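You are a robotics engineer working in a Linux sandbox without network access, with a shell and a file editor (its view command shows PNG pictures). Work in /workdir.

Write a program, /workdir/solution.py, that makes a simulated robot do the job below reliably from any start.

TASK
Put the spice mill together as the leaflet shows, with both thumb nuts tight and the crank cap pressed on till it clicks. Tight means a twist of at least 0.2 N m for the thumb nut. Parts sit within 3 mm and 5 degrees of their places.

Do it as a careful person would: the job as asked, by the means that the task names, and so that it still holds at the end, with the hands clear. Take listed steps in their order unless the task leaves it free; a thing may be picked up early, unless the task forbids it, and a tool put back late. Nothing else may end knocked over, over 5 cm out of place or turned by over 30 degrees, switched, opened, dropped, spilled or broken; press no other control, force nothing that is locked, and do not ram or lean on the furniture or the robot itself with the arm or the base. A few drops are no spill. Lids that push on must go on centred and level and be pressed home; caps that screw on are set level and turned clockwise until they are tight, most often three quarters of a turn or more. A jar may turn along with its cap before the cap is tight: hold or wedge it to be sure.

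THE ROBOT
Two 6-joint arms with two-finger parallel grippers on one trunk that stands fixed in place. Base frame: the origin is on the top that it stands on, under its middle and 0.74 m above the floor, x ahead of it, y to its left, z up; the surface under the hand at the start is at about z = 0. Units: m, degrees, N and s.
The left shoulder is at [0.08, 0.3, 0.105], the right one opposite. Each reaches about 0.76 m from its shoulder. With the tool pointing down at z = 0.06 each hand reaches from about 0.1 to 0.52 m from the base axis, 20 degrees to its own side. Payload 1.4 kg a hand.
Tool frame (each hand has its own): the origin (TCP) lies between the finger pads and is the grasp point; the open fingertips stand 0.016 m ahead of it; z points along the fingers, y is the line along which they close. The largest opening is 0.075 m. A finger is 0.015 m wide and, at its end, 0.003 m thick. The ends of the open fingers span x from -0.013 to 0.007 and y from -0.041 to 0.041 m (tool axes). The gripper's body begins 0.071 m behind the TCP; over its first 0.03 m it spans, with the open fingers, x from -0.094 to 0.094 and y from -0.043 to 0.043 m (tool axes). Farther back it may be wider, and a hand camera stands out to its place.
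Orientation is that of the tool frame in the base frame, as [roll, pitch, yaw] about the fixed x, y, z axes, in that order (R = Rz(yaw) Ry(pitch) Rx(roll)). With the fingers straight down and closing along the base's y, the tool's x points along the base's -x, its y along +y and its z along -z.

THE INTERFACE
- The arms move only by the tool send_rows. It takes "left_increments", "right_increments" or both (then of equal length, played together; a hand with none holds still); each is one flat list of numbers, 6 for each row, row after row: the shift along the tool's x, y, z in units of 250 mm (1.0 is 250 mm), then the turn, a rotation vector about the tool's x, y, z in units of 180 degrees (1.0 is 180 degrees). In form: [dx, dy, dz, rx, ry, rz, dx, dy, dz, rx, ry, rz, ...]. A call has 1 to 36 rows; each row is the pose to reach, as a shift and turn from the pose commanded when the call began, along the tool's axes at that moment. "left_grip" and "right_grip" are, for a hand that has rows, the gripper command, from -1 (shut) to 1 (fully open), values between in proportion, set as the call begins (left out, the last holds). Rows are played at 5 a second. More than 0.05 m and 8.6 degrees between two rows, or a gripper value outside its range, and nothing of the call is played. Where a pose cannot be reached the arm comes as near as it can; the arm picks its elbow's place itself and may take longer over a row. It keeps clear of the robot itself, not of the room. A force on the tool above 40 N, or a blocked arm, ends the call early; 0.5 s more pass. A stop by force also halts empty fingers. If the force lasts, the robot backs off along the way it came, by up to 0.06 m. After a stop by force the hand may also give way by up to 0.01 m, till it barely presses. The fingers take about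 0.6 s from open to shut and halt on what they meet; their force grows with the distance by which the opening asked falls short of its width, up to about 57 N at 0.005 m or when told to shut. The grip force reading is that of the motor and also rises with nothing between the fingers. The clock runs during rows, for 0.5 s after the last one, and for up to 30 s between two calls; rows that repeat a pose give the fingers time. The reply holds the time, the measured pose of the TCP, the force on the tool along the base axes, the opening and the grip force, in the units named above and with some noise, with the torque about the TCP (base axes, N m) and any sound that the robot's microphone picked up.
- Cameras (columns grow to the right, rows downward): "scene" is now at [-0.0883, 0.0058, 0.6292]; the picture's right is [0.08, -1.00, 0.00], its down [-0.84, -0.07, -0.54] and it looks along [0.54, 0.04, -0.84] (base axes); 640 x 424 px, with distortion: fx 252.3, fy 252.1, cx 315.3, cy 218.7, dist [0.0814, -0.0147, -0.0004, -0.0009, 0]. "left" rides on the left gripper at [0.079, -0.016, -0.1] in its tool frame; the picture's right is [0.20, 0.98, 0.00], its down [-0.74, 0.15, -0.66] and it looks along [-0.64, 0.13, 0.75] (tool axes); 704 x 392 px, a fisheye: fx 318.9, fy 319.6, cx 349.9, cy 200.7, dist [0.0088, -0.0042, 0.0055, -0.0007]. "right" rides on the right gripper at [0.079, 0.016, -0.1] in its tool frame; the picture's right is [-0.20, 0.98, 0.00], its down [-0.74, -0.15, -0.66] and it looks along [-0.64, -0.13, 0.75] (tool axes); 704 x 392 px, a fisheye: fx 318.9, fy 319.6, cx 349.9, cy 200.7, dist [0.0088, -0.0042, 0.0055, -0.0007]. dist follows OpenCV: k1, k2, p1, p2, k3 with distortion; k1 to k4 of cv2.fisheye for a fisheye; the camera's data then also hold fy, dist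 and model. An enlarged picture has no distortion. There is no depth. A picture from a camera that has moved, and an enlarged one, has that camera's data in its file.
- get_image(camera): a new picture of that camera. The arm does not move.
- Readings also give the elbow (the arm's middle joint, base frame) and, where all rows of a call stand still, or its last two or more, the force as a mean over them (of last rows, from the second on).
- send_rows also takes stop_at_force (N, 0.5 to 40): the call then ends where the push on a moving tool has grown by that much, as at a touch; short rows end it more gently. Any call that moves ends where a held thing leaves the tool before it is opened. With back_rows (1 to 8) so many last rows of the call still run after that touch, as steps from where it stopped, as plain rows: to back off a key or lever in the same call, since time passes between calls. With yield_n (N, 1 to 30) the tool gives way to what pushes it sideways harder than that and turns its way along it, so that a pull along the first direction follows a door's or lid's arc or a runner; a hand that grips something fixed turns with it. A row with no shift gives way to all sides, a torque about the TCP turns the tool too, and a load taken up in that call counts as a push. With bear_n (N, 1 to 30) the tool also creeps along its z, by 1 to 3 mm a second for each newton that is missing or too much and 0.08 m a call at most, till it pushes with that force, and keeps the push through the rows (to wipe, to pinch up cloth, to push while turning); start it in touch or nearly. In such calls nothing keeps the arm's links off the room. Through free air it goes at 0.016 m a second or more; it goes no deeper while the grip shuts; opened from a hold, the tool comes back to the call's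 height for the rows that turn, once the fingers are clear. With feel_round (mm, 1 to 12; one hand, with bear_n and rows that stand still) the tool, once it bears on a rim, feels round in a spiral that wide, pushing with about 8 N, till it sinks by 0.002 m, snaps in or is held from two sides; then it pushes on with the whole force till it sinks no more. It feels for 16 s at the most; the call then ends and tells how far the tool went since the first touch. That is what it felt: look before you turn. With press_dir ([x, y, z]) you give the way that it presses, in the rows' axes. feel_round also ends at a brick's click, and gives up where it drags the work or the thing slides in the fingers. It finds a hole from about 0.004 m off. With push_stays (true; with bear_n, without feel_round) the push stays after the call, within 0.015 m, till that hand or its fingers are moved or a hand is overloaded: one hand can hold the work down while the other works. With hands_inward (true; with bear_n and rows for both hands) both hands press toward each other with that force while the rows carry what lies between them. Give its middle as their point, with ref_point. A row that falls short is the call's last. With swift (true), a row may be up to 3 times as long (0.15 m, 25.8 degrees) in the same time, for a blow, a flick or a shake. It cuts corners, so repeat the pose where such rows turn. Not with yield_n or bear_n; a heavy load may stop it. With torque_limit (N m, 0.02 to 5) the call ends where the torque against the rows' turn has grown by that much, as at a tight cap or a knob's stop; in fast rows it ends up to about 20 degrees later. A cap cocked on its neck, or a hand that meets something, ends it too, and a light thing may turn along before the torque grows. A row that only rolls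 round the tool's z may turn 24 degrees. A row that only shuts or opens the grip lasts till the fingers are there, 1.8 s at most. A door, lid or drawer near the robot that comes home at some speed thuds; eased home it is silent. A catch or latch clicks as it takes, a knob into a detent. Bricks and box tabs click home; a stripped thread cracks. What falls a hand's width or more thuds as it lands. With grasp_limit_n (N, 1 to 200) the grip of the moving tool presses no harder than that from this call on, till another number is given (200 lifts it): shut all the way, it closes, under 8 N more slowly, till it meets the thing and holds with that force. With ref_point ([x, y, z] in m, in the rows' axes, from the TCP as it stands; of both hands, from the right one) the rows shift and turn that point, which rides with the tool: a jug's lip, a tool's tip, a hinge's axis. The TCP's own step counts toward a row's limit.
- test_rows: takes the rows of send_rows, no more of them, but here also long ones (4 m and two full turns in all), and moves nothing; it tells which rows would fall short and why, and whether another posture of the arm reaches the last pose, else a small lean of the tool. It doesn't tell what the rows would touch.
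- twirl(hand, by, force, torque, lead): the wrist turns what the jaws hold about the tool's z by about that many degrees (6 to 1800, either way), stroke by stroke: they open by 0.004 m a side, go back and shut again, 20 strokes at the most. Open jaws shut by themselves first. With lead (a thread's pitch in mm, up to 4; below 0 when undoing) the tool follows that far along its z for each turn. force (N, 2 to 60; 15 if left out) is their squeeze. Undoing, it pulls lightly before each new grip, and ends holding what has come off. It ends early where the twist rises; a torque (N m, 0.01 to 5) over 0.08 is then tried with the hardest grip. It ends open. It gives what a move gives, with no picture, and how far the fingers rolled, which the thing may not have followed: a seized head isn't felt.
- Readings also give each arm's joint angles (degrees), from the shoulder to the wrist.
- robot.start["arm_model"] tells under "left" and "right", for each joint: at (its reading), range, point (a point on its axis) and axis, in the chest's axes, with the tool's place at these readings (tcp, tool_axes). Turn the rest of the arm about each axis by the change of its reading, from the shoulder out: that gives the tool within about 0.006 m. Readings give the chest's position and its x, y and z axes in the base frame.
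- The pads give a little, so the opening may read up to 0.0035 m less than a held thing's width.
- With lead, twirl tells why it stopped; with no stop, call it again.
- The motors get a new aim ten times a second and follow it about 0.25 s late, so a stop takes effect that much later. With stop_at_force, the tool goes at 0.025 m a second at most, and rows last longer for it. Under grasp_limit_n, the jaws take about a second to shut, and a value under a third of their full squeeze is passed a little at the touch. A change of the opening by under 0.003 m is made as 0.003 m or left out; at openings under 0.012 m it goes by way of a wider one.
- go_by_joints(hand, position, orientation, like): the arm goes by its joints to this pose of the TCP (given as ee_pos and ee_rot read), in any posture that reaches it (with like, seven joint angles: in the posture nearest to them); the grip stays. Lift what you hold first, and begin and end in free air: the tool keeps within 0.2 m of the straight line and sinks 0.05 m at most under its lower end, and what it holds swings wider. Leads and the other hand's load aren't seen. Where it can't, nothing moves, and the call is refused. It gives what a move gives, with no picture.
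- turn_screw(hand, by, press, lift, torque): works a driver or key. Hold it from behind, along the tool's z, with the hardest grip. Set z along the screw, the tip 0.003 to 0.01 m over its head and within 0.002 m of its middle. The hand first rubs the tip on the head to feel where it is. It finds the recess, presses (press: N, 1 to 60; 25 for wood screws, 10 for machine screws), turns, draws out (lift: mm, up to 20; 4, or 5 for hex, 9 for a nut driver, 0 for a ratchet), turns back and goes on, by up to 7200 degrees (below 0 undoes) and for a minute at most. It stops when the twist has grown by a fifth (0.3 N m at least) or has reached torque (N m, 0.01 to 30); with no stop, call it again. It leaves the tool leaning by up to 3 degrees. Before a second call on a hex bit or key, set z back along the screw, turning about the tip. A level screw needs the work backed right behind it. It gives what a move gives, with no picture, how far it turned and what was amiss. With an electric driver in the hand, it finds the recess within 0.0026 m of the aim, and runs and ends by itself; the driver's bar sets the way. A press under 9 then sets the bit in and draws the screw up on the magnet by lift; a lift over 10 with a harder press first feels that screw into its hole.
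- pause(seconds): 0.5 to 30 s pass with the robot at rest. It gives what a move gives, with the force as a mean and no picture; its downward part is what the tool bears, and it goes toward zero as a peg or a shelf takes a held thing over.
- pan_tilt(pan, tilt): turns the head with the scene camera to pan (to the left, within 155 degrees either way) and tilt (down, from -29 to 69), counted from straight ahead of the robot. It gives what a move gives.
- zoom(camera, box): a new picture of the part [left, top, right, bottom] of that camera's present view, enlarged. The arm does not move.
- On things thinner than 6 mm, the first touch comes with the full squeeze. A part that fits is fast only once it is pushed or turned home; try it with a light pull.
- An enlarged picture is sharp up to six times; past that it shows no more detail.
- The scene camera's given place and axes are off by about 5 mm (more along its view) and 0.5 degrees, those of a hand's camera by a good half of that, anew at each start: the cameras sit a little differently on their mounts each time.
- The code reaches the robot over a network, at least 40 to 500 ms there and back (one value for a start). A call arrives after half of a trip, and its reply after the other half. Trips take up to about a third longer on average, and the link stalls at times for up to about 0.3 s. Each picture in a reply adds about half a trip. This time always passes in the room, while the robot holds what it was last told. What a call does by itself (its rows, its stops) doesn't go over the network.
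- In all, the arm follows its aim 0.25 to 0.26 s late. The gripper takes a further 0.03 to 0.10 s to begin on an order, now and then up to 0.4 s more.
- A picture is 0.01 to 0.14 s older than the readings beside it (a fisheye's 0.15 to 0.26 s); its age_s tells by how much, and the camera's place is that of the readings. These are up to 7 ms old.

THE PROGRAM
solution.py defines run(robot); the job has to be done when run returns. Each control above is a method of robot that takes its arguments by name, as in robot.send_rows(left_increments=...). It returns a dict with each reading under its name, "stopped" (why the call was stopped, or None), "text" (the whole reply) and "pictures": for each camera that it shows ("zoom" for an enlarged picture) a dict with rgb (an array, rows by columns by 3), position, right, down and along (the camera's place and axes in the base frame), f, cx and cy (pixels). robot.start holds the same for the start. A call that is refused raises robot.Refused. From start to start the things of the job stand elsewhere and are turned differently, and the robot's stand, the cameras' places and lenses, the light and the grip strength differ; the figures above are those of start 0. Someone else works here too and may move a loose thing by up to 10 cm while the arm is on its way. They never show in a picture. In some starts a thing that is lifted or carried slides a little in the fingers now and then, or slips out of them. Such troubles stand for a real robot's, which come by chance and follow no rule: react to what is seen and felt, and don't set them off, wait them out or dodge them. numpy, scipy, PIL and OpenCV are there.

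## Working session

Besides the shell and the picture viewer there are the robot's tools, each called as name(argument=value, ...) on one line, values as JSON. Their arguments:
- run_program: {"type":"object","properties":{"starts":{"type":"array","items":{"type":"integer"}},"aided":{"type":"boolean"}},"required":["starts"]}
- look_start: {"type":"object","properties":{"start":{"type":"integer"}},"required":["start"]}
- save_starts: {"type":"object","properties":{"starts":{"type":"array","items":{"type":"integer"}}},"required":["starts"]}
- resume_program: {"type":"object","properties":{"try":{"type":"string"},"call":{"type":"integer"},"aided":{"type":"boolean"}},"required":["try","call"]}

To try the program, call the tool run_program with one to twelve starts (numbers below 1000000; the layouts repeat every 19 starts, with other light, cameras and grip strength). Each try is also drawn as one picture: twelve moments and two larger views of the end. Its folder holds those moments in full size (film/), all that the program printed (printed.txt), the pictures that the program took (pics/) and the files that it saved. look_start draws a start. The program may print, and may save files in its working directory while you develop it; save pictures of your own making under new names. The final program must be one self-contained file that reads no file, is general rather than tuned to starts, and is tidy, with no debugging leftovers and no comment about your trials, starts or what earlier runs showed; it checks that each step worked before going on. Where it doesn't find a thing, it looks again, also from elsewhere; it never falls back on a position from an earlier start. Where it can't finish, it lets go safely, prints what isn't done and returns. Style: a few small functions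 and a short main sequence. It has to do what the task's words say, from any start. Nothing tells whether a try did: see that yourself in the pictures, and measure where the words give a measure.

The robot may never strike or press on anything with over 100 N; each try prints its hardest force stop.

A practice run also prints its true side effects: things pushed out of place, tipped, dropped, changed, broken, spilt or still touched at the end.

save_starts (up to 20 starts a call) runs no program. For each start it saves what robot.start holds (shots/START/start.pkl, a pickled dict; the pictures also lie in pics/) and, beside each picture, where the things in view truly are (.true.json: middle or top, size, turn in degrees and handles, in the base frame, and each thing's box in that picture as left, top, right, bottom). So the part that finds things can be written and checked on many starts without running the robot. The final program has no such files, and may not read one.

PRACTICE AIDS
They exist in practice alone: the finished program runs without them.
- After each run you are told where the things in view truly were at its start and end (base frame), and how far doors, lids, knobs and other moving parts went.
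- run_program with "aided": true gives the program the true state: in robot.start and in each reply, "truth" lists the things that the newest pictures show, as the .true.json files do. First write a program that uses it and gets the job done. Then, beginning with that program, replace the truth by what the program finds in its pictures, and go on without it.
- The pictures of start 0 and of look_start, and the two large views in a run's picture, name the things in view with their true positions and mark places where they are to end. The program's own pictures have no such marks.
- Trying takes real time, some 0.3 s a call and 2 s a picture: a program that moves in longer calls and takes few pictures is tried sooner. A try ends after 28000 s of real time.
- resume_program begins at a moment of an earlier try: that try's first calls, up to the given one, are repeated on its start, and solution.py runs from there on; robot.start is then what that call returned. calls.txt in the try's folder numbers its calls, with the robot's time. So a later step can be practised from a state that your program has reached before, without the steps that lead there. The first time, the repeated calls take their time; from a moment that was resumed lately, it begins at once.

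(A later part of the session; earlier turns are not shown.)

```bash
cd /workdir && cat src/a_head.py src/b_geo.py src/c_kin.py src/d_shape.py src/e_parts.py
```

```text
import dataclasses
import functools
import itertools
import math

import cv2
import numpy as np
from scipy.ndimage import grey_erosion, grey_opening
from scipy.optimize import least_squares
from scipy.spatial import ConvexHull
from scipy.spatial.transform import Rotation

MM = 0.001
ALL_ROUND = tuple(range(0, 360, 15))
inv, norm = np.linalg.inv, np.linalg.norm


class Trouble(Exception):
    """A step that did not work out."""


# ---------------------------------------------------------------- poses

def pose(p=(0, 0, 0), x=0.0, y=0.0, z=0.0):
    """A 4x4 pose from a position (m) and turns about the fixed x, y, z axes (degrees)."""
    (cx, cy, cz), (sx, sy, sz) = np.cos(np.radians([x, y, z])), np.sin(np.radians([x, y, z]))
    return np.array([[cz * cy, cz * sy * sx - sz * cx, cz * sy * cx + sz * sx, p[0]],
                     [sz * cy, sz * sy * sx + cz * cx, sz * sy * cx - cz * sx, p[1]],
                     [-sy, cy * sx, cy * cx, p[2]], [0, 0, 0, 1]])


def twist(v):
    """A pose from a shift and a rotation vector."""
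    T = pose(v[:3])
    T[:3, :3] = cv2.Rodrigues(np.array(v[3:], float))[0]
    return T


def untwist(T):
    return np.r_[T[:3, 3], Rotation.from_matrix(T[:3, :3]).as_rotvec()]


def apply(T, points):
    return np.asarray(points) @ T[:3, :3].T + T[:3, 3]


def heading(T):
    return np.degrees(np.arctan2(T[1, 0], T[0, 0]))


def lean(T):
    return np.degrees(np.arccos(np.clip(T[2, 2], -1, 1)))


def level(T, point=(0, 0, 0)):
    """A level frame at a point that rides on a pose, with the same heading."""
    return pose(apply(T, point), z=heading(T))


def unit(v):
    return v / np.maximum(norm(v, axis=-1, keepdims=True), 1e-12)


# ---------------------------------------------------------------- arm kinematics (side: 1 left, -1 right)

WRIST_TO_TOOL = pose((-0.044, 0, -0.1663), y=180)
LOW, HIGH = np.array([-148, -88, 22, -88, 2, -118]), np.array([173, 118, 175, 88, 178, 118])


def arm_frames(side, q):
    """The frames of the upper arm, the forearm and the wrist."""
    upper = pose((0.06, 0.3 * side, 0.105), z=-side * q[0]) @ pose((0.02, 0, 0), y=q[1])
    fore = upper @ pose((0, 0, 0.264), y=q[2] - 90)
    return upper, fore, fore @ pose((0.245, 0, 0.06), y=q[3] - 90)


def forward(side, q):
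    return arm_frames(side, q)[2] @ pose((0, 0, -0.074), x=side * (q[4] - 90)) @ pose(z=side * q[5]) @ WRIST_TO_TOOL


def limbs(side, q):
    """Points inside the arm, which is about 45 mm thick round each of them."""
    upper, fore, wrist = arm_frames(side, q)
    return np.vstack([apply(upper, np.linspace((0, 0, 0.15), (0, 0, 0.264), 3)), apply(wrist, ((0, 0, -0.06), (0.05, 0, -0.06))),
                      apply(fore, np.linspace((0.03, 0, 0.05), (0.245, 0, 0.06), 6))])


def inverse(side, T):
    wrist = T @ inv(WRIST_TO_TOOL)
    x, y, z = wrist[:3, 3] - (0.06, 0.3 * side, 0.105)
    swing = np.arctan2(y, x)
    R = pose(z=-np.degrees(swing)) @ wrist
    pitch, tip, roll = np.arctan2(R[0, 2], R[2, 2]), np.arcsin(-R[1, 2]), np.arctan2(R[1, 0], R[1, 1])
    r, z = np.hypot(x, y) - 0.02 + 0.074 * np.sin(pitch), z + 0.074 * np.cos(pitch)
    d, upper, fore = np.hypot(r, z), 0.264, np.hypot(0.245, 0.06)
    shoulder = np.arctan2(r, z) - np.arccos(np.clip((upper ** 2 + d ** 2 - fore ** 2) / (2 * upper * d), -1, 1))
    elbow = np.arccos(np.clip((d ** 2 - upper ** 2 - fore ** 2) / (2 * upper * fore), -1, 1)) + np.arctan2(0.06, 0.245)
    return np.degrees([-side * swing, shoulder, elbow, np.pi + pitch - shoulder - elbow, np.pi / 2 + side * tip, side * roll])


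def apart(A, B, point):
    """From pose A to pose B: the shift of a point that rides on them (mm) and the turn (degrees), in base axes."""
    return np.r_[(apply(B, point) - apply(A, point)) / MM, np.degrees(untwist(B @ inv(A))[3:])]


def jacobian(side, q, point):
    return np.array([apart(forward(side, q), forward(side, q + 0.01 * d), point) for d in np.eye(6)]).T / 0.01


def hand_down(p, yaw=0.0, tilt=0.0):
    """A tool pose with the fingers pointing down, tilted towards the heading yaw."""
    return pose(p, z=yaw) @ pose(y=180 - tilt)


# ---------------------------------------------------------------- shapes (sizes in mm)

def box(xs, ys, zs):
    return np.array([(x, y, z) for x in xs for y in ys for z in zs]) * MM


def bevelled(xs, ys, zs, bevel):
    return np.vstack([box(*(np.array([xs, ys, zs]) + np.outer(1 - axis, (bevel, -bevel)))) for axis in np.eye(3)])


def lathe(*profile, at=(0, 0), sides=36):
    """Corners of a body of revolution (or a prism with few sides) from (radius, height) pairs."""
    a = np.arange(sides) * 2 * np.pi / sides
    return np.vstack([np.c_[at[0] + r * np.cos(a), at[1] + r * np.sin(a), z + 0 * a] for r, z in profile]) * MM


def rod(radius, low, high, at=(0, 0)):
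    return lathe((radius, low), (radius, high), at=at)


def hexagon(flats, low, high):
    return lathe((flats / 3 ** 0.5, low), (flats / 3 ** 0.5, high), sides=6)


def span(planes, points, rays, grow):
    """Where along the rays they enter and leave a convex body, grown by a margin."""
    slope = rays @ planes[:, :3].T
    t = (grow - planes[:, 3] - points @ planes[:, :3].T) / np.where(abs(slope) < 1e-12, 1e-12, slope)
    return np.where(slope < 0, t, -np.inf).max(1), np.where(slope < 0, np.inf, t).min(1)


def skin(corners, pitch):
    """Points all over a convex body, about a pitch (mm) apart."""
    points = []
    for a, b, c in corners[ConvexHull(corners).simplices]:
        n = int(max(norm(b - a), norm(c - a), norm(c - b)) / MM / pitch) + 1
        points += [a + (b - a) * i / n + (c - a) * j / n for i in range(n + 1) for j in range(n + 1 - i)]
    points = np.array(points)[np.argsort(-norm(points - corners.mean(0), axis=1))]
    return points[np.unique((points / MM / pitch).round(), axis=0, return_index=True)[1]]


class Shape:
    """Convex bodies with convex holes, and sample points along all their edges."""

    def __init__(self, bodies, holes=(), pitch=1.5, creases=True, rough=0.0):
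        self.pieces, self.corners, self.rough = bodies, np.vstack(bodies), rough
        self.middle = (self.corners.min(0) + self.corners.max(0)) / 2
        self.radius = norm(self.corners - self.middle, axis=1).max()
        self.bodies, self.holes, edges = [], [], []
        for k, corners in enumerate([*bodies, *holes]):
            hull, solid = ConvexHull(corners), k < len(bodies)
            (self.bodies if solid else self.holes).append(np.unique(hull.equations.round(7), axis=0))
            for face, slot in zip(*np.nonzero(hull.neighbors > np.arange(hull.nsimplex)[:, None])):
                n1, n2 = hull.equations[[face, hull.neighbors[face, slot]], :3]
                a, b = corners[np.delete(hull.simplices[face], slot)]
                sharp, count = creases and n1 @ n2 < 0.6, max(1, round(norm(b - a) / MM / pitch))
                if sharp or (solid and n1 @ n2 < 0.99999):
                    edges += [np.r_[a + (b - a) * (i + 0.5) / count, unit(b - a), n1, n2, sharp] for i in range(count)]
        self.edges = np.array(edges)

    def cloud(self):
        return np.vstack([skin(corners, 9) for corners in self.pieces])

    def heights(self, T):
        return apply(T, self.corners)[:, 2]

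    def grounded(self, R):
        """The pose in which the shape, so turned, stands on the table with its middle over the origin."""
        return pose((*-apply(R, self.middle)[:2], -self.heights(R).min())) @ R

    def hides(self, points, eye, margin=-0.1):
        """Which of the points (in the shape's frame) the shape, grown by a margin (mm), hides from the eye."""
        rays, start, hidden = eye - points, np.zeros(len(points)), np.zeros(len(points), bool)
        for planes in self.holes:
            enter, leave = span(planes, points, rays, 0.2 * MM)
            start = np.where((enter < 0) & (leave > start), leave, start)
        for planes in self.bodies:
            enter, leave = span(planes, points, rays, margin * MM)
            hidden |= np.maximum(enter, start) < np.minimum(leave, 1)
        return hidden

    def outline(self, T, eye, others=()):
        """Points and directions (in the shape's frame) of the edges that the eye sees."""
        e, own_eye = self.edges, apply(inv(T), eye)
        rays = own_eye - e[:, :3]
        e = e[(e[:, 12] > 0) | ((rays * e[:, 6:9]).sum(1) * (rays * e[:, 9:12]).sum(1) < 0)]
        e = e[~self.hides(e[:, :3], own_eye)]
        for shape, S in others:
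            e = e[~shape.hides(apply(inv(S) @ T, e[:, :3]), apply(inv(S), eye), 0.5)]
        return e[:, :3], e[:, 3:6]


@functools.cache
def fingers(opening):
    """Both fingers in the tool frame, from cuts given as z, back, front, thickness and the pad's set-back."""
    cuts = [(15.5, -5.6, 6.5, 2.8, 0), (-11.1, -28.9, 6.7, 7.4, 0.7), (-30, -44.9, 7.6, 14.2, 2.5), (-58, -75, 12, 25, 2.5)]
    rings = [np.array([(back, set_back, z), (front, 0, z), (front, thick, z)]) + (0, opening / 2, 0)
             for z, back, front, thick, set_back in cuts]
    return Shape([np.vstack(pair) * (MM, side * MM, MM) for side in (1, -1) for pair in zip(rings, rings[1:])], creases=False)


@functools.cache
def palm(side, opening):
    """The gripper's body, the slider that one finger carries, and the roots of the fingers."""
    half = opening / 2
    return Shape([box((-95, 4), (-50, 50), (-100, -71)), box((0, 23), side * np.array([half - 40, half + 20]), (-90, -71)),
                  *[box((-75, 12), way * np.array([half + 2.5, half + 25]), (-78, -58)) for way in (1, -1)]], pitch=50)


# ---------------------------------------------------------------- the things on the table

STUDS = [(50.9, -50.9), (-50.9, 50.9)]
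LABEL = apply(pose((-67.7 * MM, 0, 67.6 * MM), y=2.5), box((0, 0.01), (-35.2, 35.2), (-13.5, 0)))
MILL = Shape([box((-67.7, 67.7), (-67.7, 67.7), (9.7, 73.2)), box((-75.6, 75.6), (-75.6, 75.6), (0, 9.7)),
              box((-12.2, 12.2), (-97.5, 97.5), (0, 2)),
              *[lathe((2.9, 73.2), (2.9, 91.4), (2.1, 93), at=at, sides=16) for at in STUDS]],
             [hexagon(45.1, 60.4, 73.2), rod(5.3, 60.39, 60.4), box((-67.7, 20), (-29.5, 29.5), (9.7, 46.3)), LABEL], pitch=2.5)
DRAWER = Shape([bevelled((3, 93.3), (-28.6, 28.6), (0, 33.3), 1.4), bevelled((-3, 3), (-32.6, 32.6), (0, 39.3), 1.3),
                apply(pose((-3 * MM, 0, 20.3 * MM), y=-90), lathe((4.9, 0), (8.85, 8), (8.85, 16.1), (5.6, 18.1)))],
               [box((6.4, 89.9), (-25.2, 25.2), (2.8, 33.3))], pitch=2)
RING = Shape([hexagon(44.05, 0, 25.3)], [rod(17.7, 25.29, 25.3), rod(13.5, 0, 0.01)])
SPINDLE = Shape([rod(5, 0, 8), lathe((12.4, 8), (7.2, 31.8)), rod(6, 31.8, 90), hexagon(8, 90, 100.8),
                 lathe((3.3, 100.8), (3.3, 109), (2.3, 110))], pitch=1)
HOPPER = Shape([np.vstack([box((-83, 83), (-11.9, 11.9), (0, 2.9)), box((-5, 5), (-35.4, 35.4), (0, 2.9))]),
                lathe((29.9, 2.9), (33.9, 48.1)), rod(10.55, 47.6, 63.1)],
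               [rod(3.9, 0, 2.9, (72.1, 0)), rod(3.9, 0, 2.9, (-72.1, 0)), rod(6.2, 63.09, 63.1)], pitch=2)
NUT = Shape([lathe((8.2, 4), (12.75, 4.9), (12.75, 16.3), (12, 17.6)), rod(8.15, 0, 4)],
            [rod(3.25, 17.59, 17.6), rod(3.25, 0, 0.01)], pitch=1, rough=0.25)
RIBS, RIB_RINGS = 24, [(12.75, 11), (12.75, 14), (12.6, 16.3), (12.3, 17), (11.5, 17.6), (10.5, 17.6)]
CRANK = Shape([rod(9.97, 0, 10.95), box((0, 78.5), (-5.9, 5.9), (0.6, 4.3)),
               lathe((5.8, 4.3), (10.4, 13.7), (10.4, 27.6), (6, 32.7), at=(70, 0))],
              [apply(pose(z=30), hexagon(8.6, 10.94, 10.95))], pitch=1)
CAP = Shape([lathe((8.9, 0), (8.9, 12.8), (7.3, 16), (4, 17.8), (0.5, 18.3))], [rod(3.8, 0, 0.01)], pitch=1)
BLOCK = Shape([box((-30, 30), (-30, 30), (0, 16))], pitch=2)
PANELS = [((-200, 200), (14, 285)), ((-200, 0), (14, 106)), ((-100, 100), (106, 285)), ((0, 200), (106, 196)), ((-200, 0), (196, 285))]
LEAFLET = Shape([apply(pose(y=32), box((0, 0.5), (-210, 210), (0, 313)))],
                [apply(pose(y=32), box((-0.01, 0), *panel)) for panel in PANELS], pitch=5)
ROBOT = Shape([box((-50, 50), (-50, 50), (0, 65)), box((-35, 35), (-35, 35), (65, 125)), box((-50, 18), (-20, 20), (125, 300)),
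               *[box(xs, (y - half, y + half), (0, z)) for y in (300, -300) for xs, half, z in (((15, 92), 105, 8), ((10, 118), 48, 150))]],
              pitch=50)
TIP = Shape(SPINDLE.pieces[3:], pitch=0.5)
TOWER = Shape([*MILL.pieces[:3], *[corners + (0, 0, 0.0732) for corners in HOPPER.pieces[1:]],
               *[corners + (0, 0, 0.052) for corners in SPINDLE.pieces[2::2]]], [LABEL])
TOP, WALL = box((-900, 900), (-900, 900), (-99, 0)), box((395, 500), (-900, 900), (0, 900))
MAST = box((-110, -10), (-25, 25), (300, 600))
SHOULDER, UPPER_ARM, LIMB = box((5, 124), (-54, 54), (0, 150)), box((-32, 32), (-32, 32), (0, 264)), box(*[(-50, 50)] * 3)
HAND, DRAWER_LANE = box((-95, 96), (-50, 50), (-260, 16)), box((-222, -75), (-64, 64), (0, 50))


PADS, FINGERTIPS = pose((-1.5 * MM, 0, 10.5 * MM)), box((-5.6, 6.5), (0,), (15.5,))


@dataclasses.dataclass(eq=False)
class Grip:
    """A way to hold an upright part (mm, degrees)."""
    width: float                  # between the fingers
    tips: float                   # how low on the part the fingertips reach
    shift: float = 0              # along the part's x
    headings: tuple = ALL_ROUND   # of the hand on the part
    fits: bool = True             # good for fitting the part, not just for moving it

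    def tool(self, heading, tilt):
        """The tool's pose in the part's frame."""
        height = self.tips + 5 * math.cos(math.radians(tilt)) + 7 * math.sin(math.radians(tilt))
        return hand_down((self.shift * MM, 0, height * MM), heading, tilt) @ inv(PADS)


@dataclasses.dataclass(eq=False)
class Fall:
    """A way in which a fallen part lies, and the turn that brings it nearer to upright (in its frame; mm, degrees)."""
    down: tuple                   # the way down, as it lies
    then: tuple                   # the way down after the turn
    at: tuple                     # where the fingers take it; they close along the axis of the turn
    width: float                  # between the fingers
    play: int = 16                # how much of the turn may be left to the part's weight

    @property
    def angle(self):
        return np.degrees(np.arccos(unit(np.array(self.down)) @ unit(np.array(self.then))))

    def turned(self, angle):
        """The part's attitude after so many degrees of the turn."""
        y, z, R = unit(np.cross(self.down, self.then)), -unit(np.array(self.down)), np.eye(4)
        R[:3, :3] = np.cross(y, z), y, z
        return pose(y=-angle) @ R

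    def tool(self, way, tilt):
        """The tool's pose in the part's frame, one way round or the other."""
        return pose(np.array(self.at) * MM) @ inv(self.turned(0)) @ hand_down((0, 0, 0), 90 + 90 * way, way * tilt) @ inv(PADS)


@dataclasses.dataclass(eq=False)
class Thing:
    """Something on the table, with its pose. The other fields tell how a part is handled (mm, degrees)."""
    name: str
    shape: Shape
    turns: int = 1                # in how many turned positions it is the same
    warm: bool = True             # of wood or brass
    seat: np.ndarray = None       # its place in the mill's frame
    entry: tuple = (0, 0, 0)      # from the seat to where it is clear of the mill
    grips: list = ()
    falls: list = ()
    swing: int = 0                # how far the hand must be free to turn at the seat
    T: np.ndarray = None
    lost_at: np.ndarray = None    # set from when it is missed till it has been seen from close by
    fitted: bool = False

    def alike(self, T):
        """The poses that come to the same as T."""
        return [T @ pose(z=turn) for turn in range(0, 360, 360 // self.turns)]


def new_parts():
    def seat(x, y, z, turn=0):
        return pose(np.array([x, y, z]) * MM, z=turn)
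    foot, head, x, y = (0, 0, -1), (0, 0, 1), (1, 0, 0), (0, 1, 0)
    return [
        Thing("drawer", DRAWER, 1, True, seat(-119, 0, 9.7), (-52, 0, 0),
              [Grip(65, 9, 0, (0, 180)), Grip(57, 9, 39, (0, 180)), Grip(27.5, 15, -7.3, (90, 270)),
               Grip(57, 9, 80, (0, 180), False), Grip(3.4, 20, 91.6, (90, 270), False)],
              [Fall(x, foot, (0, 0, 20), 65, 8), Fall((0.07, 0, 1), x, (0, 0, 19), 65, 0),
               *[Fall((0.045, side, 0), x, (0, -8 * side, 19.6), 39.3, 0) for side in (1, -1)]]),
        Thing("ring burr", RING, 6, False, seat(0, 0, 60.2), (0, 0, 13), [Grip(44, 15.5, 0, ALL_ROUND[::4])],
              [Fall(y, foot, (0, 0, 14), 50.5), Fall(head, y, (0, 0, 11), 50.5, 8)]),
        Thing("spindle", SPINDLE, 24, False, seat(0, 0, 52), (0, 0, 34), [Grip(12, 66)], [Fall((1, 0, 0.078), foot, (-3, 0, 72), 12)]),
        Thing("hopper", HOPPER, 2, True, seat(0, 0, 73.2, -45), (0, 0, 90), [Grip(21, 50)],
              [Fall((roll, 1, -0.115), foot, (0, 0, 58.5), 21) for roll in (0, 0.17, -0.17)]),
        *[Thing("thumb nut", NUT, 24, True, seat(*at, 76.6), (0, 0, 18), [Grip(26, 4.5)],
                [Fall(x, foot, (0, 0, 11.5), 26), Fall(head, x, (0, 0, 7), 26, 8), Fall((0.73, 0, -0.68), foot, (0, 0, 11.5), 26)]) for at in STUDS],
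        Thing("crank", CRANK, 1, False, seat(0, 0, 142.3, -90), (0, 0, 20), [Grip(18, 2, -3, (30, 150, 210, 330)), Grip(21, 13, 70, fits=False)],
              [Fall(down, foot, (70, 0, 21), 21) for side in (1, -1) for down in ((0, side, 0), (0.05, side, -0.3))], 60),
        Thing("crank cap", CAP, 24, True, seat(0, 0, 153.4), (0, 0, 9), [Grip(18, 2)],
              [Fall(x, foot, (-1.8, 0, 10.5), 18), Fall(head, x, (-1.8, 0, 7), 18, 8)])]


def standoff(shape, T, tool, above):
    """A tool pose on a shape at T, drawn back till the fingertips are so many mm above the shape."""
    rise = shape.heights(T).max() + above * MM - apply(T @ tool, FINGERTIPS)[:, 2].min()
    return T @ tool @ pose((0, 0, rise / min(-0.3, (T @ tool)[2, 2])))


class Room:
    """Boxes round convex pieces that are given with their poses; none so slim as to pass between the points of a cloud."""

    def __init__(self, pieces):
        self.frames = np.array([inv(T @ pose((c.min(0) + c.max(0)) / 2))[:3] for T, c in pieces], np.float32)
        self.halves = np.array([np.ptp(c, axis=0).clip((15 * MM, 15 * MM, 0)) / 2 for _, c in pieces], np.float32)

    def gaps(self, T, points):
        """The least distance (mm) from each box to points given in the frame T; below 0 for points inside."""
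        frames = self.frames @ T.astype(np.float32)
        beyond = abs(frames[..., :3] @ points.T.astype(np.float32) + frames[..., 3:]) - self.halves[..., None]
        outside = np.sqrt((np.maximum(beyond, 0) ** 2).sum(1).min(1))
        return (outside if outside.all() else np.where(outside > 0, outside, beyond.max(1).min(1))) / MM

    def gap(self, T, points):
        return float(self.gaps(T, points).min())

    def arm_gaps(self, side, q, cloud):
        """The least distance (mm) from each box to an arm and to the points that ride on its tool."""
        return np.minimum(self.gaps(forward(side, q), cloud), self.gaps(np.eye(4), limbs(side, q)) - 45)


def solid(thing):
    """The pieces of a thing for a Room; the leaning leaflet as steps."""
    steps = [box((z * 0.62 - 8, 200), (-215, 215), (0, z + 22)) for z in range(0, 265, 22)]
    return [(thing.T, corners) for corners in (steps if thing.shape is LEAFLET else thing.shape.pieces)]


@functools.cache
def hand_cloud(side, opening):
    """Points on the fingers (but for their very tips), the gripper and the camera, in the tool frame."""
    reach, camera = max(opening / 2 + 25, 50), -16 * side
    blocks = [box((-75, 15), (-reach, reach), (-71, -58)), box((-95, 15), (-reach, reach), (-100, -71)),
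              box((-85, 0), (-40, 40), (-200, -100)), box((15, 96), (camera - 20, camera + 20), (-130, -82))]
    tips = fingers(opening).cloud
    return np.vstack([tips[tips[:, 2] < 12 * MM] - (0, 0, 4 * MM), *[skin(corners, 15) for corners in blocks]])
```

```bash
cd /workdir && cat src/f_view.py src/g_arm.py
```

```text
# ---------------------------------------------------------------- seeing

def camera_pose(picture):
    T = pose(picture["position"])
    T[:3, :3] = Rotation.from_matrix(np.array([picture["right"], picture["down"], picture["along"]]).T).as_matrix()
    return T


class View:
    """A picture with its camera; finds the edges of shapes in it."""

    def __init__(self, picture, T, blinds=()):
        self.data, self.rgb, self.blinds, self.maps = picture, picture["rgb"], list(blinds), {}
        self.T, self.eye, self.f = T, T[:3, 3], picture["f"]
        self.size = np.array(self.rgb.shape[1::-1])
        tone = np.log(cv2.GaussianBlur(self.rgb.astype(np.float32), (0, 0), 1.0) + 20)
        tone += 0.7 * (tone - tone.mean(2, keepdims=True))
        self.slopes = [cv2.Sobel(tone, -1, dx, 1 - dx, scale=1 / 8) for dx in (1, 0)]
        self.faint = max(0.012, 3 * np.median(norm(self.slopes[0][::4, ::4], axis=2)))

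    def pixels(self, points):
        c, k = apply(inv(self.T), points), self.data.get("dist")
        flat = c[..., :2] / np.maximum(c[..., 2:], 1e-4)
        r = norm(flat, axis=-1, keepdims=True) + 1e-9
        if self.data.get("model") == "fisheye":
            flat *= np.arctan(r) / r * np.polyval([*k[3::-1], 1], np.arctan(r) ** 2)
        elif k is not None:
            flat *= np.polyval([k[4], k[1], k[0], 1], np.minimum(r, 2) ** 2)
        return flat * [self.f, self.data.get("fy", self.f)] + [self.data["cx"], self.data["cy"]]

    def inside(self, uv, border=3):
        return ((uv > border) & (uv < self.size - border)).all(-1)

    def box_round(self, point, radius, border=0):
        """A square of the picture that holds a ball, for an enlarged picture."""
        half = np.clip(self.f * radius / norm(point - self.eye), self.size[0] / 12, self.size[1] / 2 - 1)
        u, v = np.clip(self.pixels(point), half + np.array([border, 0]), self.size - half - (border, 0))
        return [int(x) for x in (u - half, v - half, u + half, v + half)]

    def edges(self, shape, T, others=(), most=500):
        """The shape's edge points that show in the picture, their pixels and their normals there."""
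        points, along = shape.outline(T, self.eye, [*self.blinds, *others])
        uv = self.pixels(apply(T, points))
        normal = unit(self.pixels(apply(T, points + along * 1e-4)) - uv)[:, ::-1] * (1, -1)
        keep = np.flatnonzero(self.inside(uv))
        keep = keep[np.linspace(0, len(keep), min(most, len(keep)), endpoint=False).astype(int)]
        return points[keep], uv[keep], normal[keep]

    def contrast(self, uv, normal):
        """How steeply the colour changes across edges with these normals at these pixels."""
        gx, gy = (cv2.remap(g, uv.astype(np.float32), None, cv2.INTER_LINEAR) for g in self.slopes)
        nx, ny = normal[:, 0, None, None], normal[:, 1, None, None]
        return np.maximum(norm(gx * nx + gy * ny, axis=2) - 0.7 * norm(gy * nx - gx * ny, axis=2), 0)

    def match(self, uv, normal, blur):
        """For each edge point, the offset to the likeliest picture edge near it and the trust in that."""
        offsets = np.arange(-int(3 * blur + 2), int(3 * blur + 3))
        line = uv[:, None] + offsets[:, None] * normal[:, None]
        g = sum(self.contrast(line + s * normal[:, None, ::-1] * (1, -1), normal) for s in (-1.5, 0, 1.5)) / 3
        before, g, after = g[:, :-2], g[:, 1:-1], g[:, 2:]
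        place = offsets[1:-1] + np.clip(0.5 * (before - after) / (before + after - 2 * g - 1e-9), -0.5, 0.5)
        trust = ((g > before) & (g >= after)) * g ** 2 / (g ** 2 + self.faint ** 2) * np.exp(-0.5 * (place / blur) ** 2)
        rows, best = np.arange(len(uv)), (trust * np.sqrt(g)).argmax(1)
        return place[rows, best], trust[rows, best]

    def windows(self, step, n):
        """Coarse maps of the edges in eight directions, as windows of n cells to each side."""
        if step not in self.maps:
            across = [norm(self.slopes[0] * math.cos(a) + self.slopes[1] * math.sin(a), axis=2) for a in np.arange(8) * np.pi / 8]
            clean = [cv2.dilate(np.maximum(across[k] - 0.7 * across[k - 4], 0), np.ones((step | 1, step | 1))) for k in range(8)]
            self.maps[step] = np.array([cv2.GaussianBlur((g / (g + 2 * self.faint))[::step, ::step], (0, 0), 0.8) for g in clean])
        padded = np.pad(self.maps[step], ((0, 0), (n, n + 1), (n, n + 1)))
        return np.lib.stride_tricks.sliding_window_view(padded, (2 * n + 1, 2 * n + 1), (1, 2))

    def search(self, shape, poses, reach, others=(), flat=False):
        """Slides each pose by up to reach (mm) across the picture to where it fits best; gives them best first."""
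        scale = self.f * MM / norm(apply(poses[0], shape.middle) - self.eye)
        step = max(1, int(np.ceil(reach * scale / 24)), int(0.6 * scale))
        n, found = int(reach * scale / step) + 1, []
        windows = self.windows(step, n)
        for T in poses:
            points, uv, normal = self.edges(shape, T, others, most=200)
            bins = np.round(np.arctan2(normal[:, 1], normal[:, 0]) * 8 / np.pi).astype(int) % 8
            u, v = np.round(uv / step).astype(int).T
            scores = windows[bins, v, u].sum(0) / max(len(uv), 20)
            middle = apply(T, points.mean(0) if len(points) else shape.middle)
            goal = self.pixels(middle) + (np.array(np.unravel_index(scores.argmax(), scores.shape))[::-1] - n) * step
            ways = np.eye(3)[:2] if flat else np.linalg.svd([middle - self.eye])[2][1:]
            for _ in range(2):
                here = self.pixels(middle)
                move = np.linalg.lstsq((self.pixels(middle + MM * ways) - here).T / MM, goal - here, rcond=None)[0] @ ways
                middle, T = middle + move, pose(move) @ T
            found.append((scores.max(), T))
        return [T for _, T in sorted(found, key=lambda pair: -pair[0])]

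    def fit(self, shape, T, prior, doubt, frame, others=(), slack=2.0):
        """The pose near T that lays the shape's edges on the picture's, and the share of them that agree.

        doubt tells how far the prior pose may be off along (mm) and about (degrees) the axes of the frame."""
        stiffness = 1 / (np.array(doubt) * UNITS + 1e-7)
        scale = MM * self.f / norm(apply(T, shape.middle) - self.eye)
        last = max(1.5, shape.rough * scale)
        for blur in np.r_[np.geomspace(max(2.0, slack * scale), last, 6), last, last]:
            points, uv, normal = self.edges(shape, T, others)
            if len(points) < 12:
                return T, 0.0
            offset, trust = self.match(uv, normal, blur)
            local = apply(inv(frame) @ T, points)
            rates = np.array([((self.pixels(apply(frame @ twist(d * 1e-5), local)) - uv) * normal).sum(1) for d in np.eye(6)]).T / 1e-5
            step, drift = np.zeros(6), untwist(inv(frame) @ T @ inv(prior) @ frame)
            for _ in range(4):
                weight = np.sqrt(trust / (1 + (2 * (offset - rates @ step) / blur) ** 2) * min(1, 60 / len(uv))) / (0.5 * blur)
                step = np.linalg.lstsq(np.vstack([rates * weight[:, None], np.diag(stiffness)]),
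                                       np.r_[offset * weight, -drift * stiffness], rcond=None)[0]
            T = frame @ twist(step) @ inv(frame) @ T
        return T, trust.mean()

    def locate(self, shape, prior, doubt, frame=None, others=(), guesses=12, fits=3):
        """Like fit, but from the best of several guesses within the doubt."""
        frame = level(prior) if frame is None else frame
        spread = np.array(doubt) * UNITS
        poses = [frame @ twist(d * spread) @ inv(frame) @ prior for d in SCATTER[:guesses]]
        reach = 2 * max(doubt[:3]) + 2
        starts = self.search(shape, poses, reach, others, flat=doubt[2] == 0)[:fits] + [prior]
        slack = min(3.0, 0.06 * shape.radius / MM + 0.3)
        results = [self.fit(shape, T, prior, doubt, frame, others, slack) for T in starts]
        return max(results, key=lambda result: result[1])


UNITS = np.repeat([MM, np.pi / 180], 3)
SCATTER = np.vstack([np.zeros(6), np.random.default_rng(0).uniform(-1.2, 1.2, (99, 6))])


# ---------------------------------------------------------------- an arm

class Arm:
    """An arm with its fingers and camera. Poses and joint angles are the true ones, as far as they are known."""

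    def __init__(self, robot, name):
        self.robot, self.name, self.side = robot, name, 1 if name == "left" else -1
        self.usual_offset, self.offset, self.slack, self.motors = np.zeros((4, 6))
        self.part, self.hold, self.width, self.asked = None, None, 0, 75
        self.resting, self.sounds, self.mishaps = False, "", []
        self.lag = np.array([[-0.4, -1.65, -1.15, -1.3, -1.0, -0.95], [0.4, 1.3, 0.9, 1.2, 1.0, 1.0]])
        self.read(robot.start)
        self.sent, self.sure = self.reading, False
        self.mount = self.given_mount = inv(self.reading) @ camera_pose(robot.start["pictures"][name])
        self.lens = View(robot.start["pictures"][name], self.mount)

    def read(self, reply):
        if DEBUG: self.reply = reply
        self.sounds += reply.get("heard") or ""
        self.reading = pose(reply[self.name + "_ee_pos"], *reply[self.name + "_ee_rot"])
        self.opening = reply[self.name + "_grip_width"] / MM
        self.force, self.torque = np.array(reply[self.name + "_wrist_force"]), np.array(reply[self.name + "_wrist_torque"])
        motors = np.delete(reply[self.name + "_joint angles"], 2)
        self.slack, self.motors = np.clip(self.slack - (motors - self.motors), -BACKLASH, BACKLASH), motors
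        self.stopped = reply.get("stopped") or next((key for key in reply if "out of reach" in key), None)
        if self.stopped:
            self.sent, self.sure = self.reading, False

    @property
    def q(self):
        return inverse(self.side, self.reading) + self.offset + self.slack

    @property
    def T(self):
        return forward(self.side, self.q)

    @property
    def aim(self):
        return inverse(self.side, self.sent) + self.offset

    def jump(self, q):
        """Goes by the robot's own joint move, after which the commanded pose is known for sure."""
        T = forward(self.side, q - self.offset)
        reply = self.robot.go_by_joints(hand=self.name, position=T[:3, 3].tolist(), like=np.insert(q, 2, 0).tolist(),
                                        orientation=Rotation.from_matrix(T[:3, :3]).as_euler("xyz", degrees=True).tolist())
        self.sent, self.sure = T, True
        self.read(reply)

    def play(self, aims, opening=None, **options):
        """Leads the joints through these aims, in rows as long as allowed."""
        last, rows, pace = self.aim - self.offset, [], 2.8 if options.get("swift") else 1
        for aim in np.clip(np.array(aims) - self.offset, LOW + 0.5, HIGH - 0.5):
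            fifths = [forward(self.side, q) for q in np.linspace(last, aim, 6)]
            rates = np.array([apart(a, b, (0, 0, 0)) for a, b in zip(fifths, fifths[1:])]) * 5
            count = int(max(norm(rates[:, :3], axis=1).max() / 40, norm(rates[:, 3:], axis=1).max() / 8, abs(aim - last).max() / 9) / pace) + 1
            rows += [forward(self.side, q) for q in np.linspace(last, aim, count + 1)[1:]]
            last = aim
        if opening is not None:
            self.asked = min(opening, 75)
            options[self.name + "_grip"] = float(self.asked / 37.5 - 1)
        for k in range(0, len(rows), 36):
            steps = [untwist(inv(self.sent) @ T) / np.repeat([0.25, np.pi], 3) for T in rows[k:k + 36]]
            reply = self.robot.send_rows(**{self.name + "_increments": np.ravel(steps).tolist()}, **options)
            self.sent = rows[k:k + 36][-1]
            if DEBUG: before = self.motors
            self.read(reply)
            if DEBUG: laglog(self, before, aims)
            if self.stopped:
                raise Trouble(f"the {self.name} arm was stopped ({self.stopped})")
        if abs(last - inverse(self.side, self.reading)).max() > 15:
            self.sent, self.sure = self.sent if self.sure else self.reading, False
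            raise Trouble(f"the {self.name} arm is held up")

    def lead(self, change):
        """How far ahead of the joints to aim so that they make this change against their friction."""
        way = np.clip(change / 0.15, -1, 1)
        return self.lag.mean(0) + way * ((self.lag[1] - self.lag[0]) / 2 + BACKLASH) - (1 - abs(way)) * self.slack

    def travel(self, waypoints, **options):
        """Moves through joint waypoints, pausing at each so that no corner is cut, and comes to rest."""
        points = [self.q, *waypoints]
        aims = [b + self.lead(b - a) for a, b in zip(points, points[1:]) if abs(b - a).max() > 0.1 for _ in range(2)]
        self.play(aims + 2 * (aims[-1:] or [self.aim]), **options)

    def adapt(self, before, way):
        """Learns by how much the joints that have just moved stay behind their aims."""
        for j in np.flatnonzero((self.motors - before) * way > 0.15):
            row = int(way[j] > 0)
            self.lag[row, j] += 0.4 * (self.aim[j] - self.offset[j] - self.motors[j] - self.lag[row, j])

    def follow(self, poses, **options):
        """Moves the tool through these poses, one a row."""
        path, before = np.array([inverse(self.side, T) for T in (self.T, *poses)]), self.motors
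        leads = self.lead(np.diff(path, axis=0))
        self.play([path[0] + 0.7 * leads[0], *(path[1:] + leads), *[path[-1] + leads[-1]] * 2], **options)
        if norm(self.T[:3, 3] - poses[-1][:3, 3]) < min(5 * MM, 0.4 * norm((poses[-1] - forward(self.side, path[0]))[:3, 3])):
            self.adapt(before, np.sign(path[-1] - path[-2]) * (abs(path[-1] - path[-2]) > 0.15))

    def glide(self, T, step=8, **options):
        """Moves the tool along a straight line, by about step mm a row."""
        change = untwist(inv(self.T) @ T)
        count = int(max(norm(change[:3]) / MM, 2 * np.degrees(norm(change[3:]))) / step) + 1
        self.follow([self.T @ twist(change * (k + 1) / count) for k in range(count)], **options)

    def best_nudge(self, T, point, within):
        """The change of as few joints as will do to bring the tool to a pose."""
        error, rates = apart(self.T, T, point) / within, jacobian(self.side, self.q, point) / np.array(within)[:, None]
        changes = [np.linalg.solve(used.T @ used + 0.1 * np.eye(6), used.T @ error) for used in rates * SUBSETS[:, None]]
        return min(changes, key=lambda d: ((error - rates @ d) ** 2).sum() + ((rates * (d != 0) * JITTER) ** 2).sum())

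    def settle(self, T, point=(0, 0, 0), within=(1, 1, 1, 1, 1, 1), tries=6):
        """Nudges the joints until a point of the tool is at its place within so many mm and degrees."""
        extra = np.zeros(6)
        for _ in range(tries):
            if (abs(apart(self.T, T, point)) < within).all():
                break
            change, before = self.best_nudge(T, point, within), self.motors
            if DEBUG > 1: print('   settle', apart(self.T, T, point), 'want', change, end=' ')
            way = np.sign(change)
            aim = self.q + change + self.lead(way) + way * extra
            self.play([(self.aim + aim) / 2, aim, aim])
            extra = np.where((self.motors - before) * way > 0.15, 0, extra + 0.15 * abs(way))
            self.adapt(before, way)
            if DEBUG > 1: print('got', self.motors - before)

    def dip(self, depth, point):
        """Lowers a point of the tool (mm) by the shoulder alone, which keeps it to a known line."""
        way = np.sign(depth) * np.eye(6)[1]
        goal = self.q[1] - depth / jacobian(self.side, self.q, point)[2, 1]
        for extra in (0, 0.3, 0.6, 0.9):
            change = (goal - self.q[1]) * abs(way)
            if change @ way < 0.15:
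                break
            aim = self.q + change + self.lead(way) + extra * way
            self.play([(self.aim + aim) / 2, aim, aim])

    def press(self, force, point, shake=0.0):
        """Pushes a point of the tool with a force (N), shaking the joints loose by so many degrees if asked."""
        torques = np.degrees(jacobian(self.side, self.q, point)[:3].T * MM) @ force
        aim = self.q + self.lag.mean(0) + torques / STIFFNESS
        swing = np.sign(shake) * (self.lag[1] - self.lag[0]) / 2 + shake * np.array([0.3, 0, 0, 1, 1, 2])
        shakes = [aim + swing * np.cos(phase + np.array([0, 0, 0, 1.6, 0, 0.8])) * (1, 0, 0, 1, 1, 1) for phase in np.arange(16) * np.pi / 4]
        self.play([(self.aim + aim) / 2, aim, *(shakes if shake else [aim] * 2), aim])

    def relax(self):
        """Takes the strain off the joints."""
        self.play([self.q + self.lead(np.zeros(6))] * 2)

    def grip(self, opening, **options):
        self.play([self.aim] * 2, opening=opening, **options)

    def holds(self):
        return self.part is not None and abs(self.opening - self.width + 1.5) < min(5, 0.45 * self.width)

    def cloud(self):
        points = hand_cloud(self.side, int(np.ceil(self.opening / 5)) * 5)
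        return np.vstack([points, apply(self.hold, self.part.shape.cloud)]) if self.part else points

    def look(self, at=None, radius=0.0):
        """A picture from the hand; enlarged round a place, if one is given."""
        if at is None:
            picture = self.robot.get_image(camera=self.name)["pictures"][self.name]
        else:
            square = self.lens.box_round(apply(inv(self.T), at), radius, border=90)
            picture = self.robot.zoom(camera=self.name, box=square)["pictures"]["zoom"]
        self.reading = camera_pose(picture) @ inv(self.given_mount)
        return View(picture, self.T @ self.mount, [(fingers(round(self.opening)), self.T), (palm(self.side, round(self.opening)), self.T)])

    def wake(self):
        """Lifts the hand out of the scene camera's way and checks its own camera."""
        self.play([[self.q[0], 0, 88, 75, 90, 0]], opening=75)
        self.travel([REST])
        self.jump(REST)
        self.align_camera()
        self.resting = True

    def align_camera(self):
        """Finds the camera's true place on the hand from where it sees the fingertips."""
        view, tips = self.look(self.T[:3, 3], 0.052), fingers(round(self.opening, 1))
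        view.blinds = []
        T, share = view.locate(tips, self.T, (3, 3, 3, 0.1, 0.1, 0.4), self.T)
        if DEBUG: print('mount', self.name, untwist(inv(self.T) @ T) / UNITS, round(share, 2))
        self.mount = inv(T) @ self.T @ self.mount
        self.lens.T, self.lens.eye = self.mount, self.mount[:3, 3]

    def learn(self, seen, known):
        """Corrects the joint angles from a thing that was seen at one pose and is known to be at another."""
        self.offset = self.offset + inverse(self.side, known @ inv(seen) @ self.T) - self.q


JITTER = np.array([0.1, 0.2, 0.25, 0.18, 0.1, 0.1])
BACKLASH = np.array([0.17, 0, 0, 0, 0.15, 0.12])
SUBSETS = np.array(list(itertools.product((0, 1), repeat=6)))[1:]
STIFFNESS = np.radians([80, 80, 80, 10, 10, 10])
REST = np.array([5, -25, 75, 60, 90, 0.0])
```

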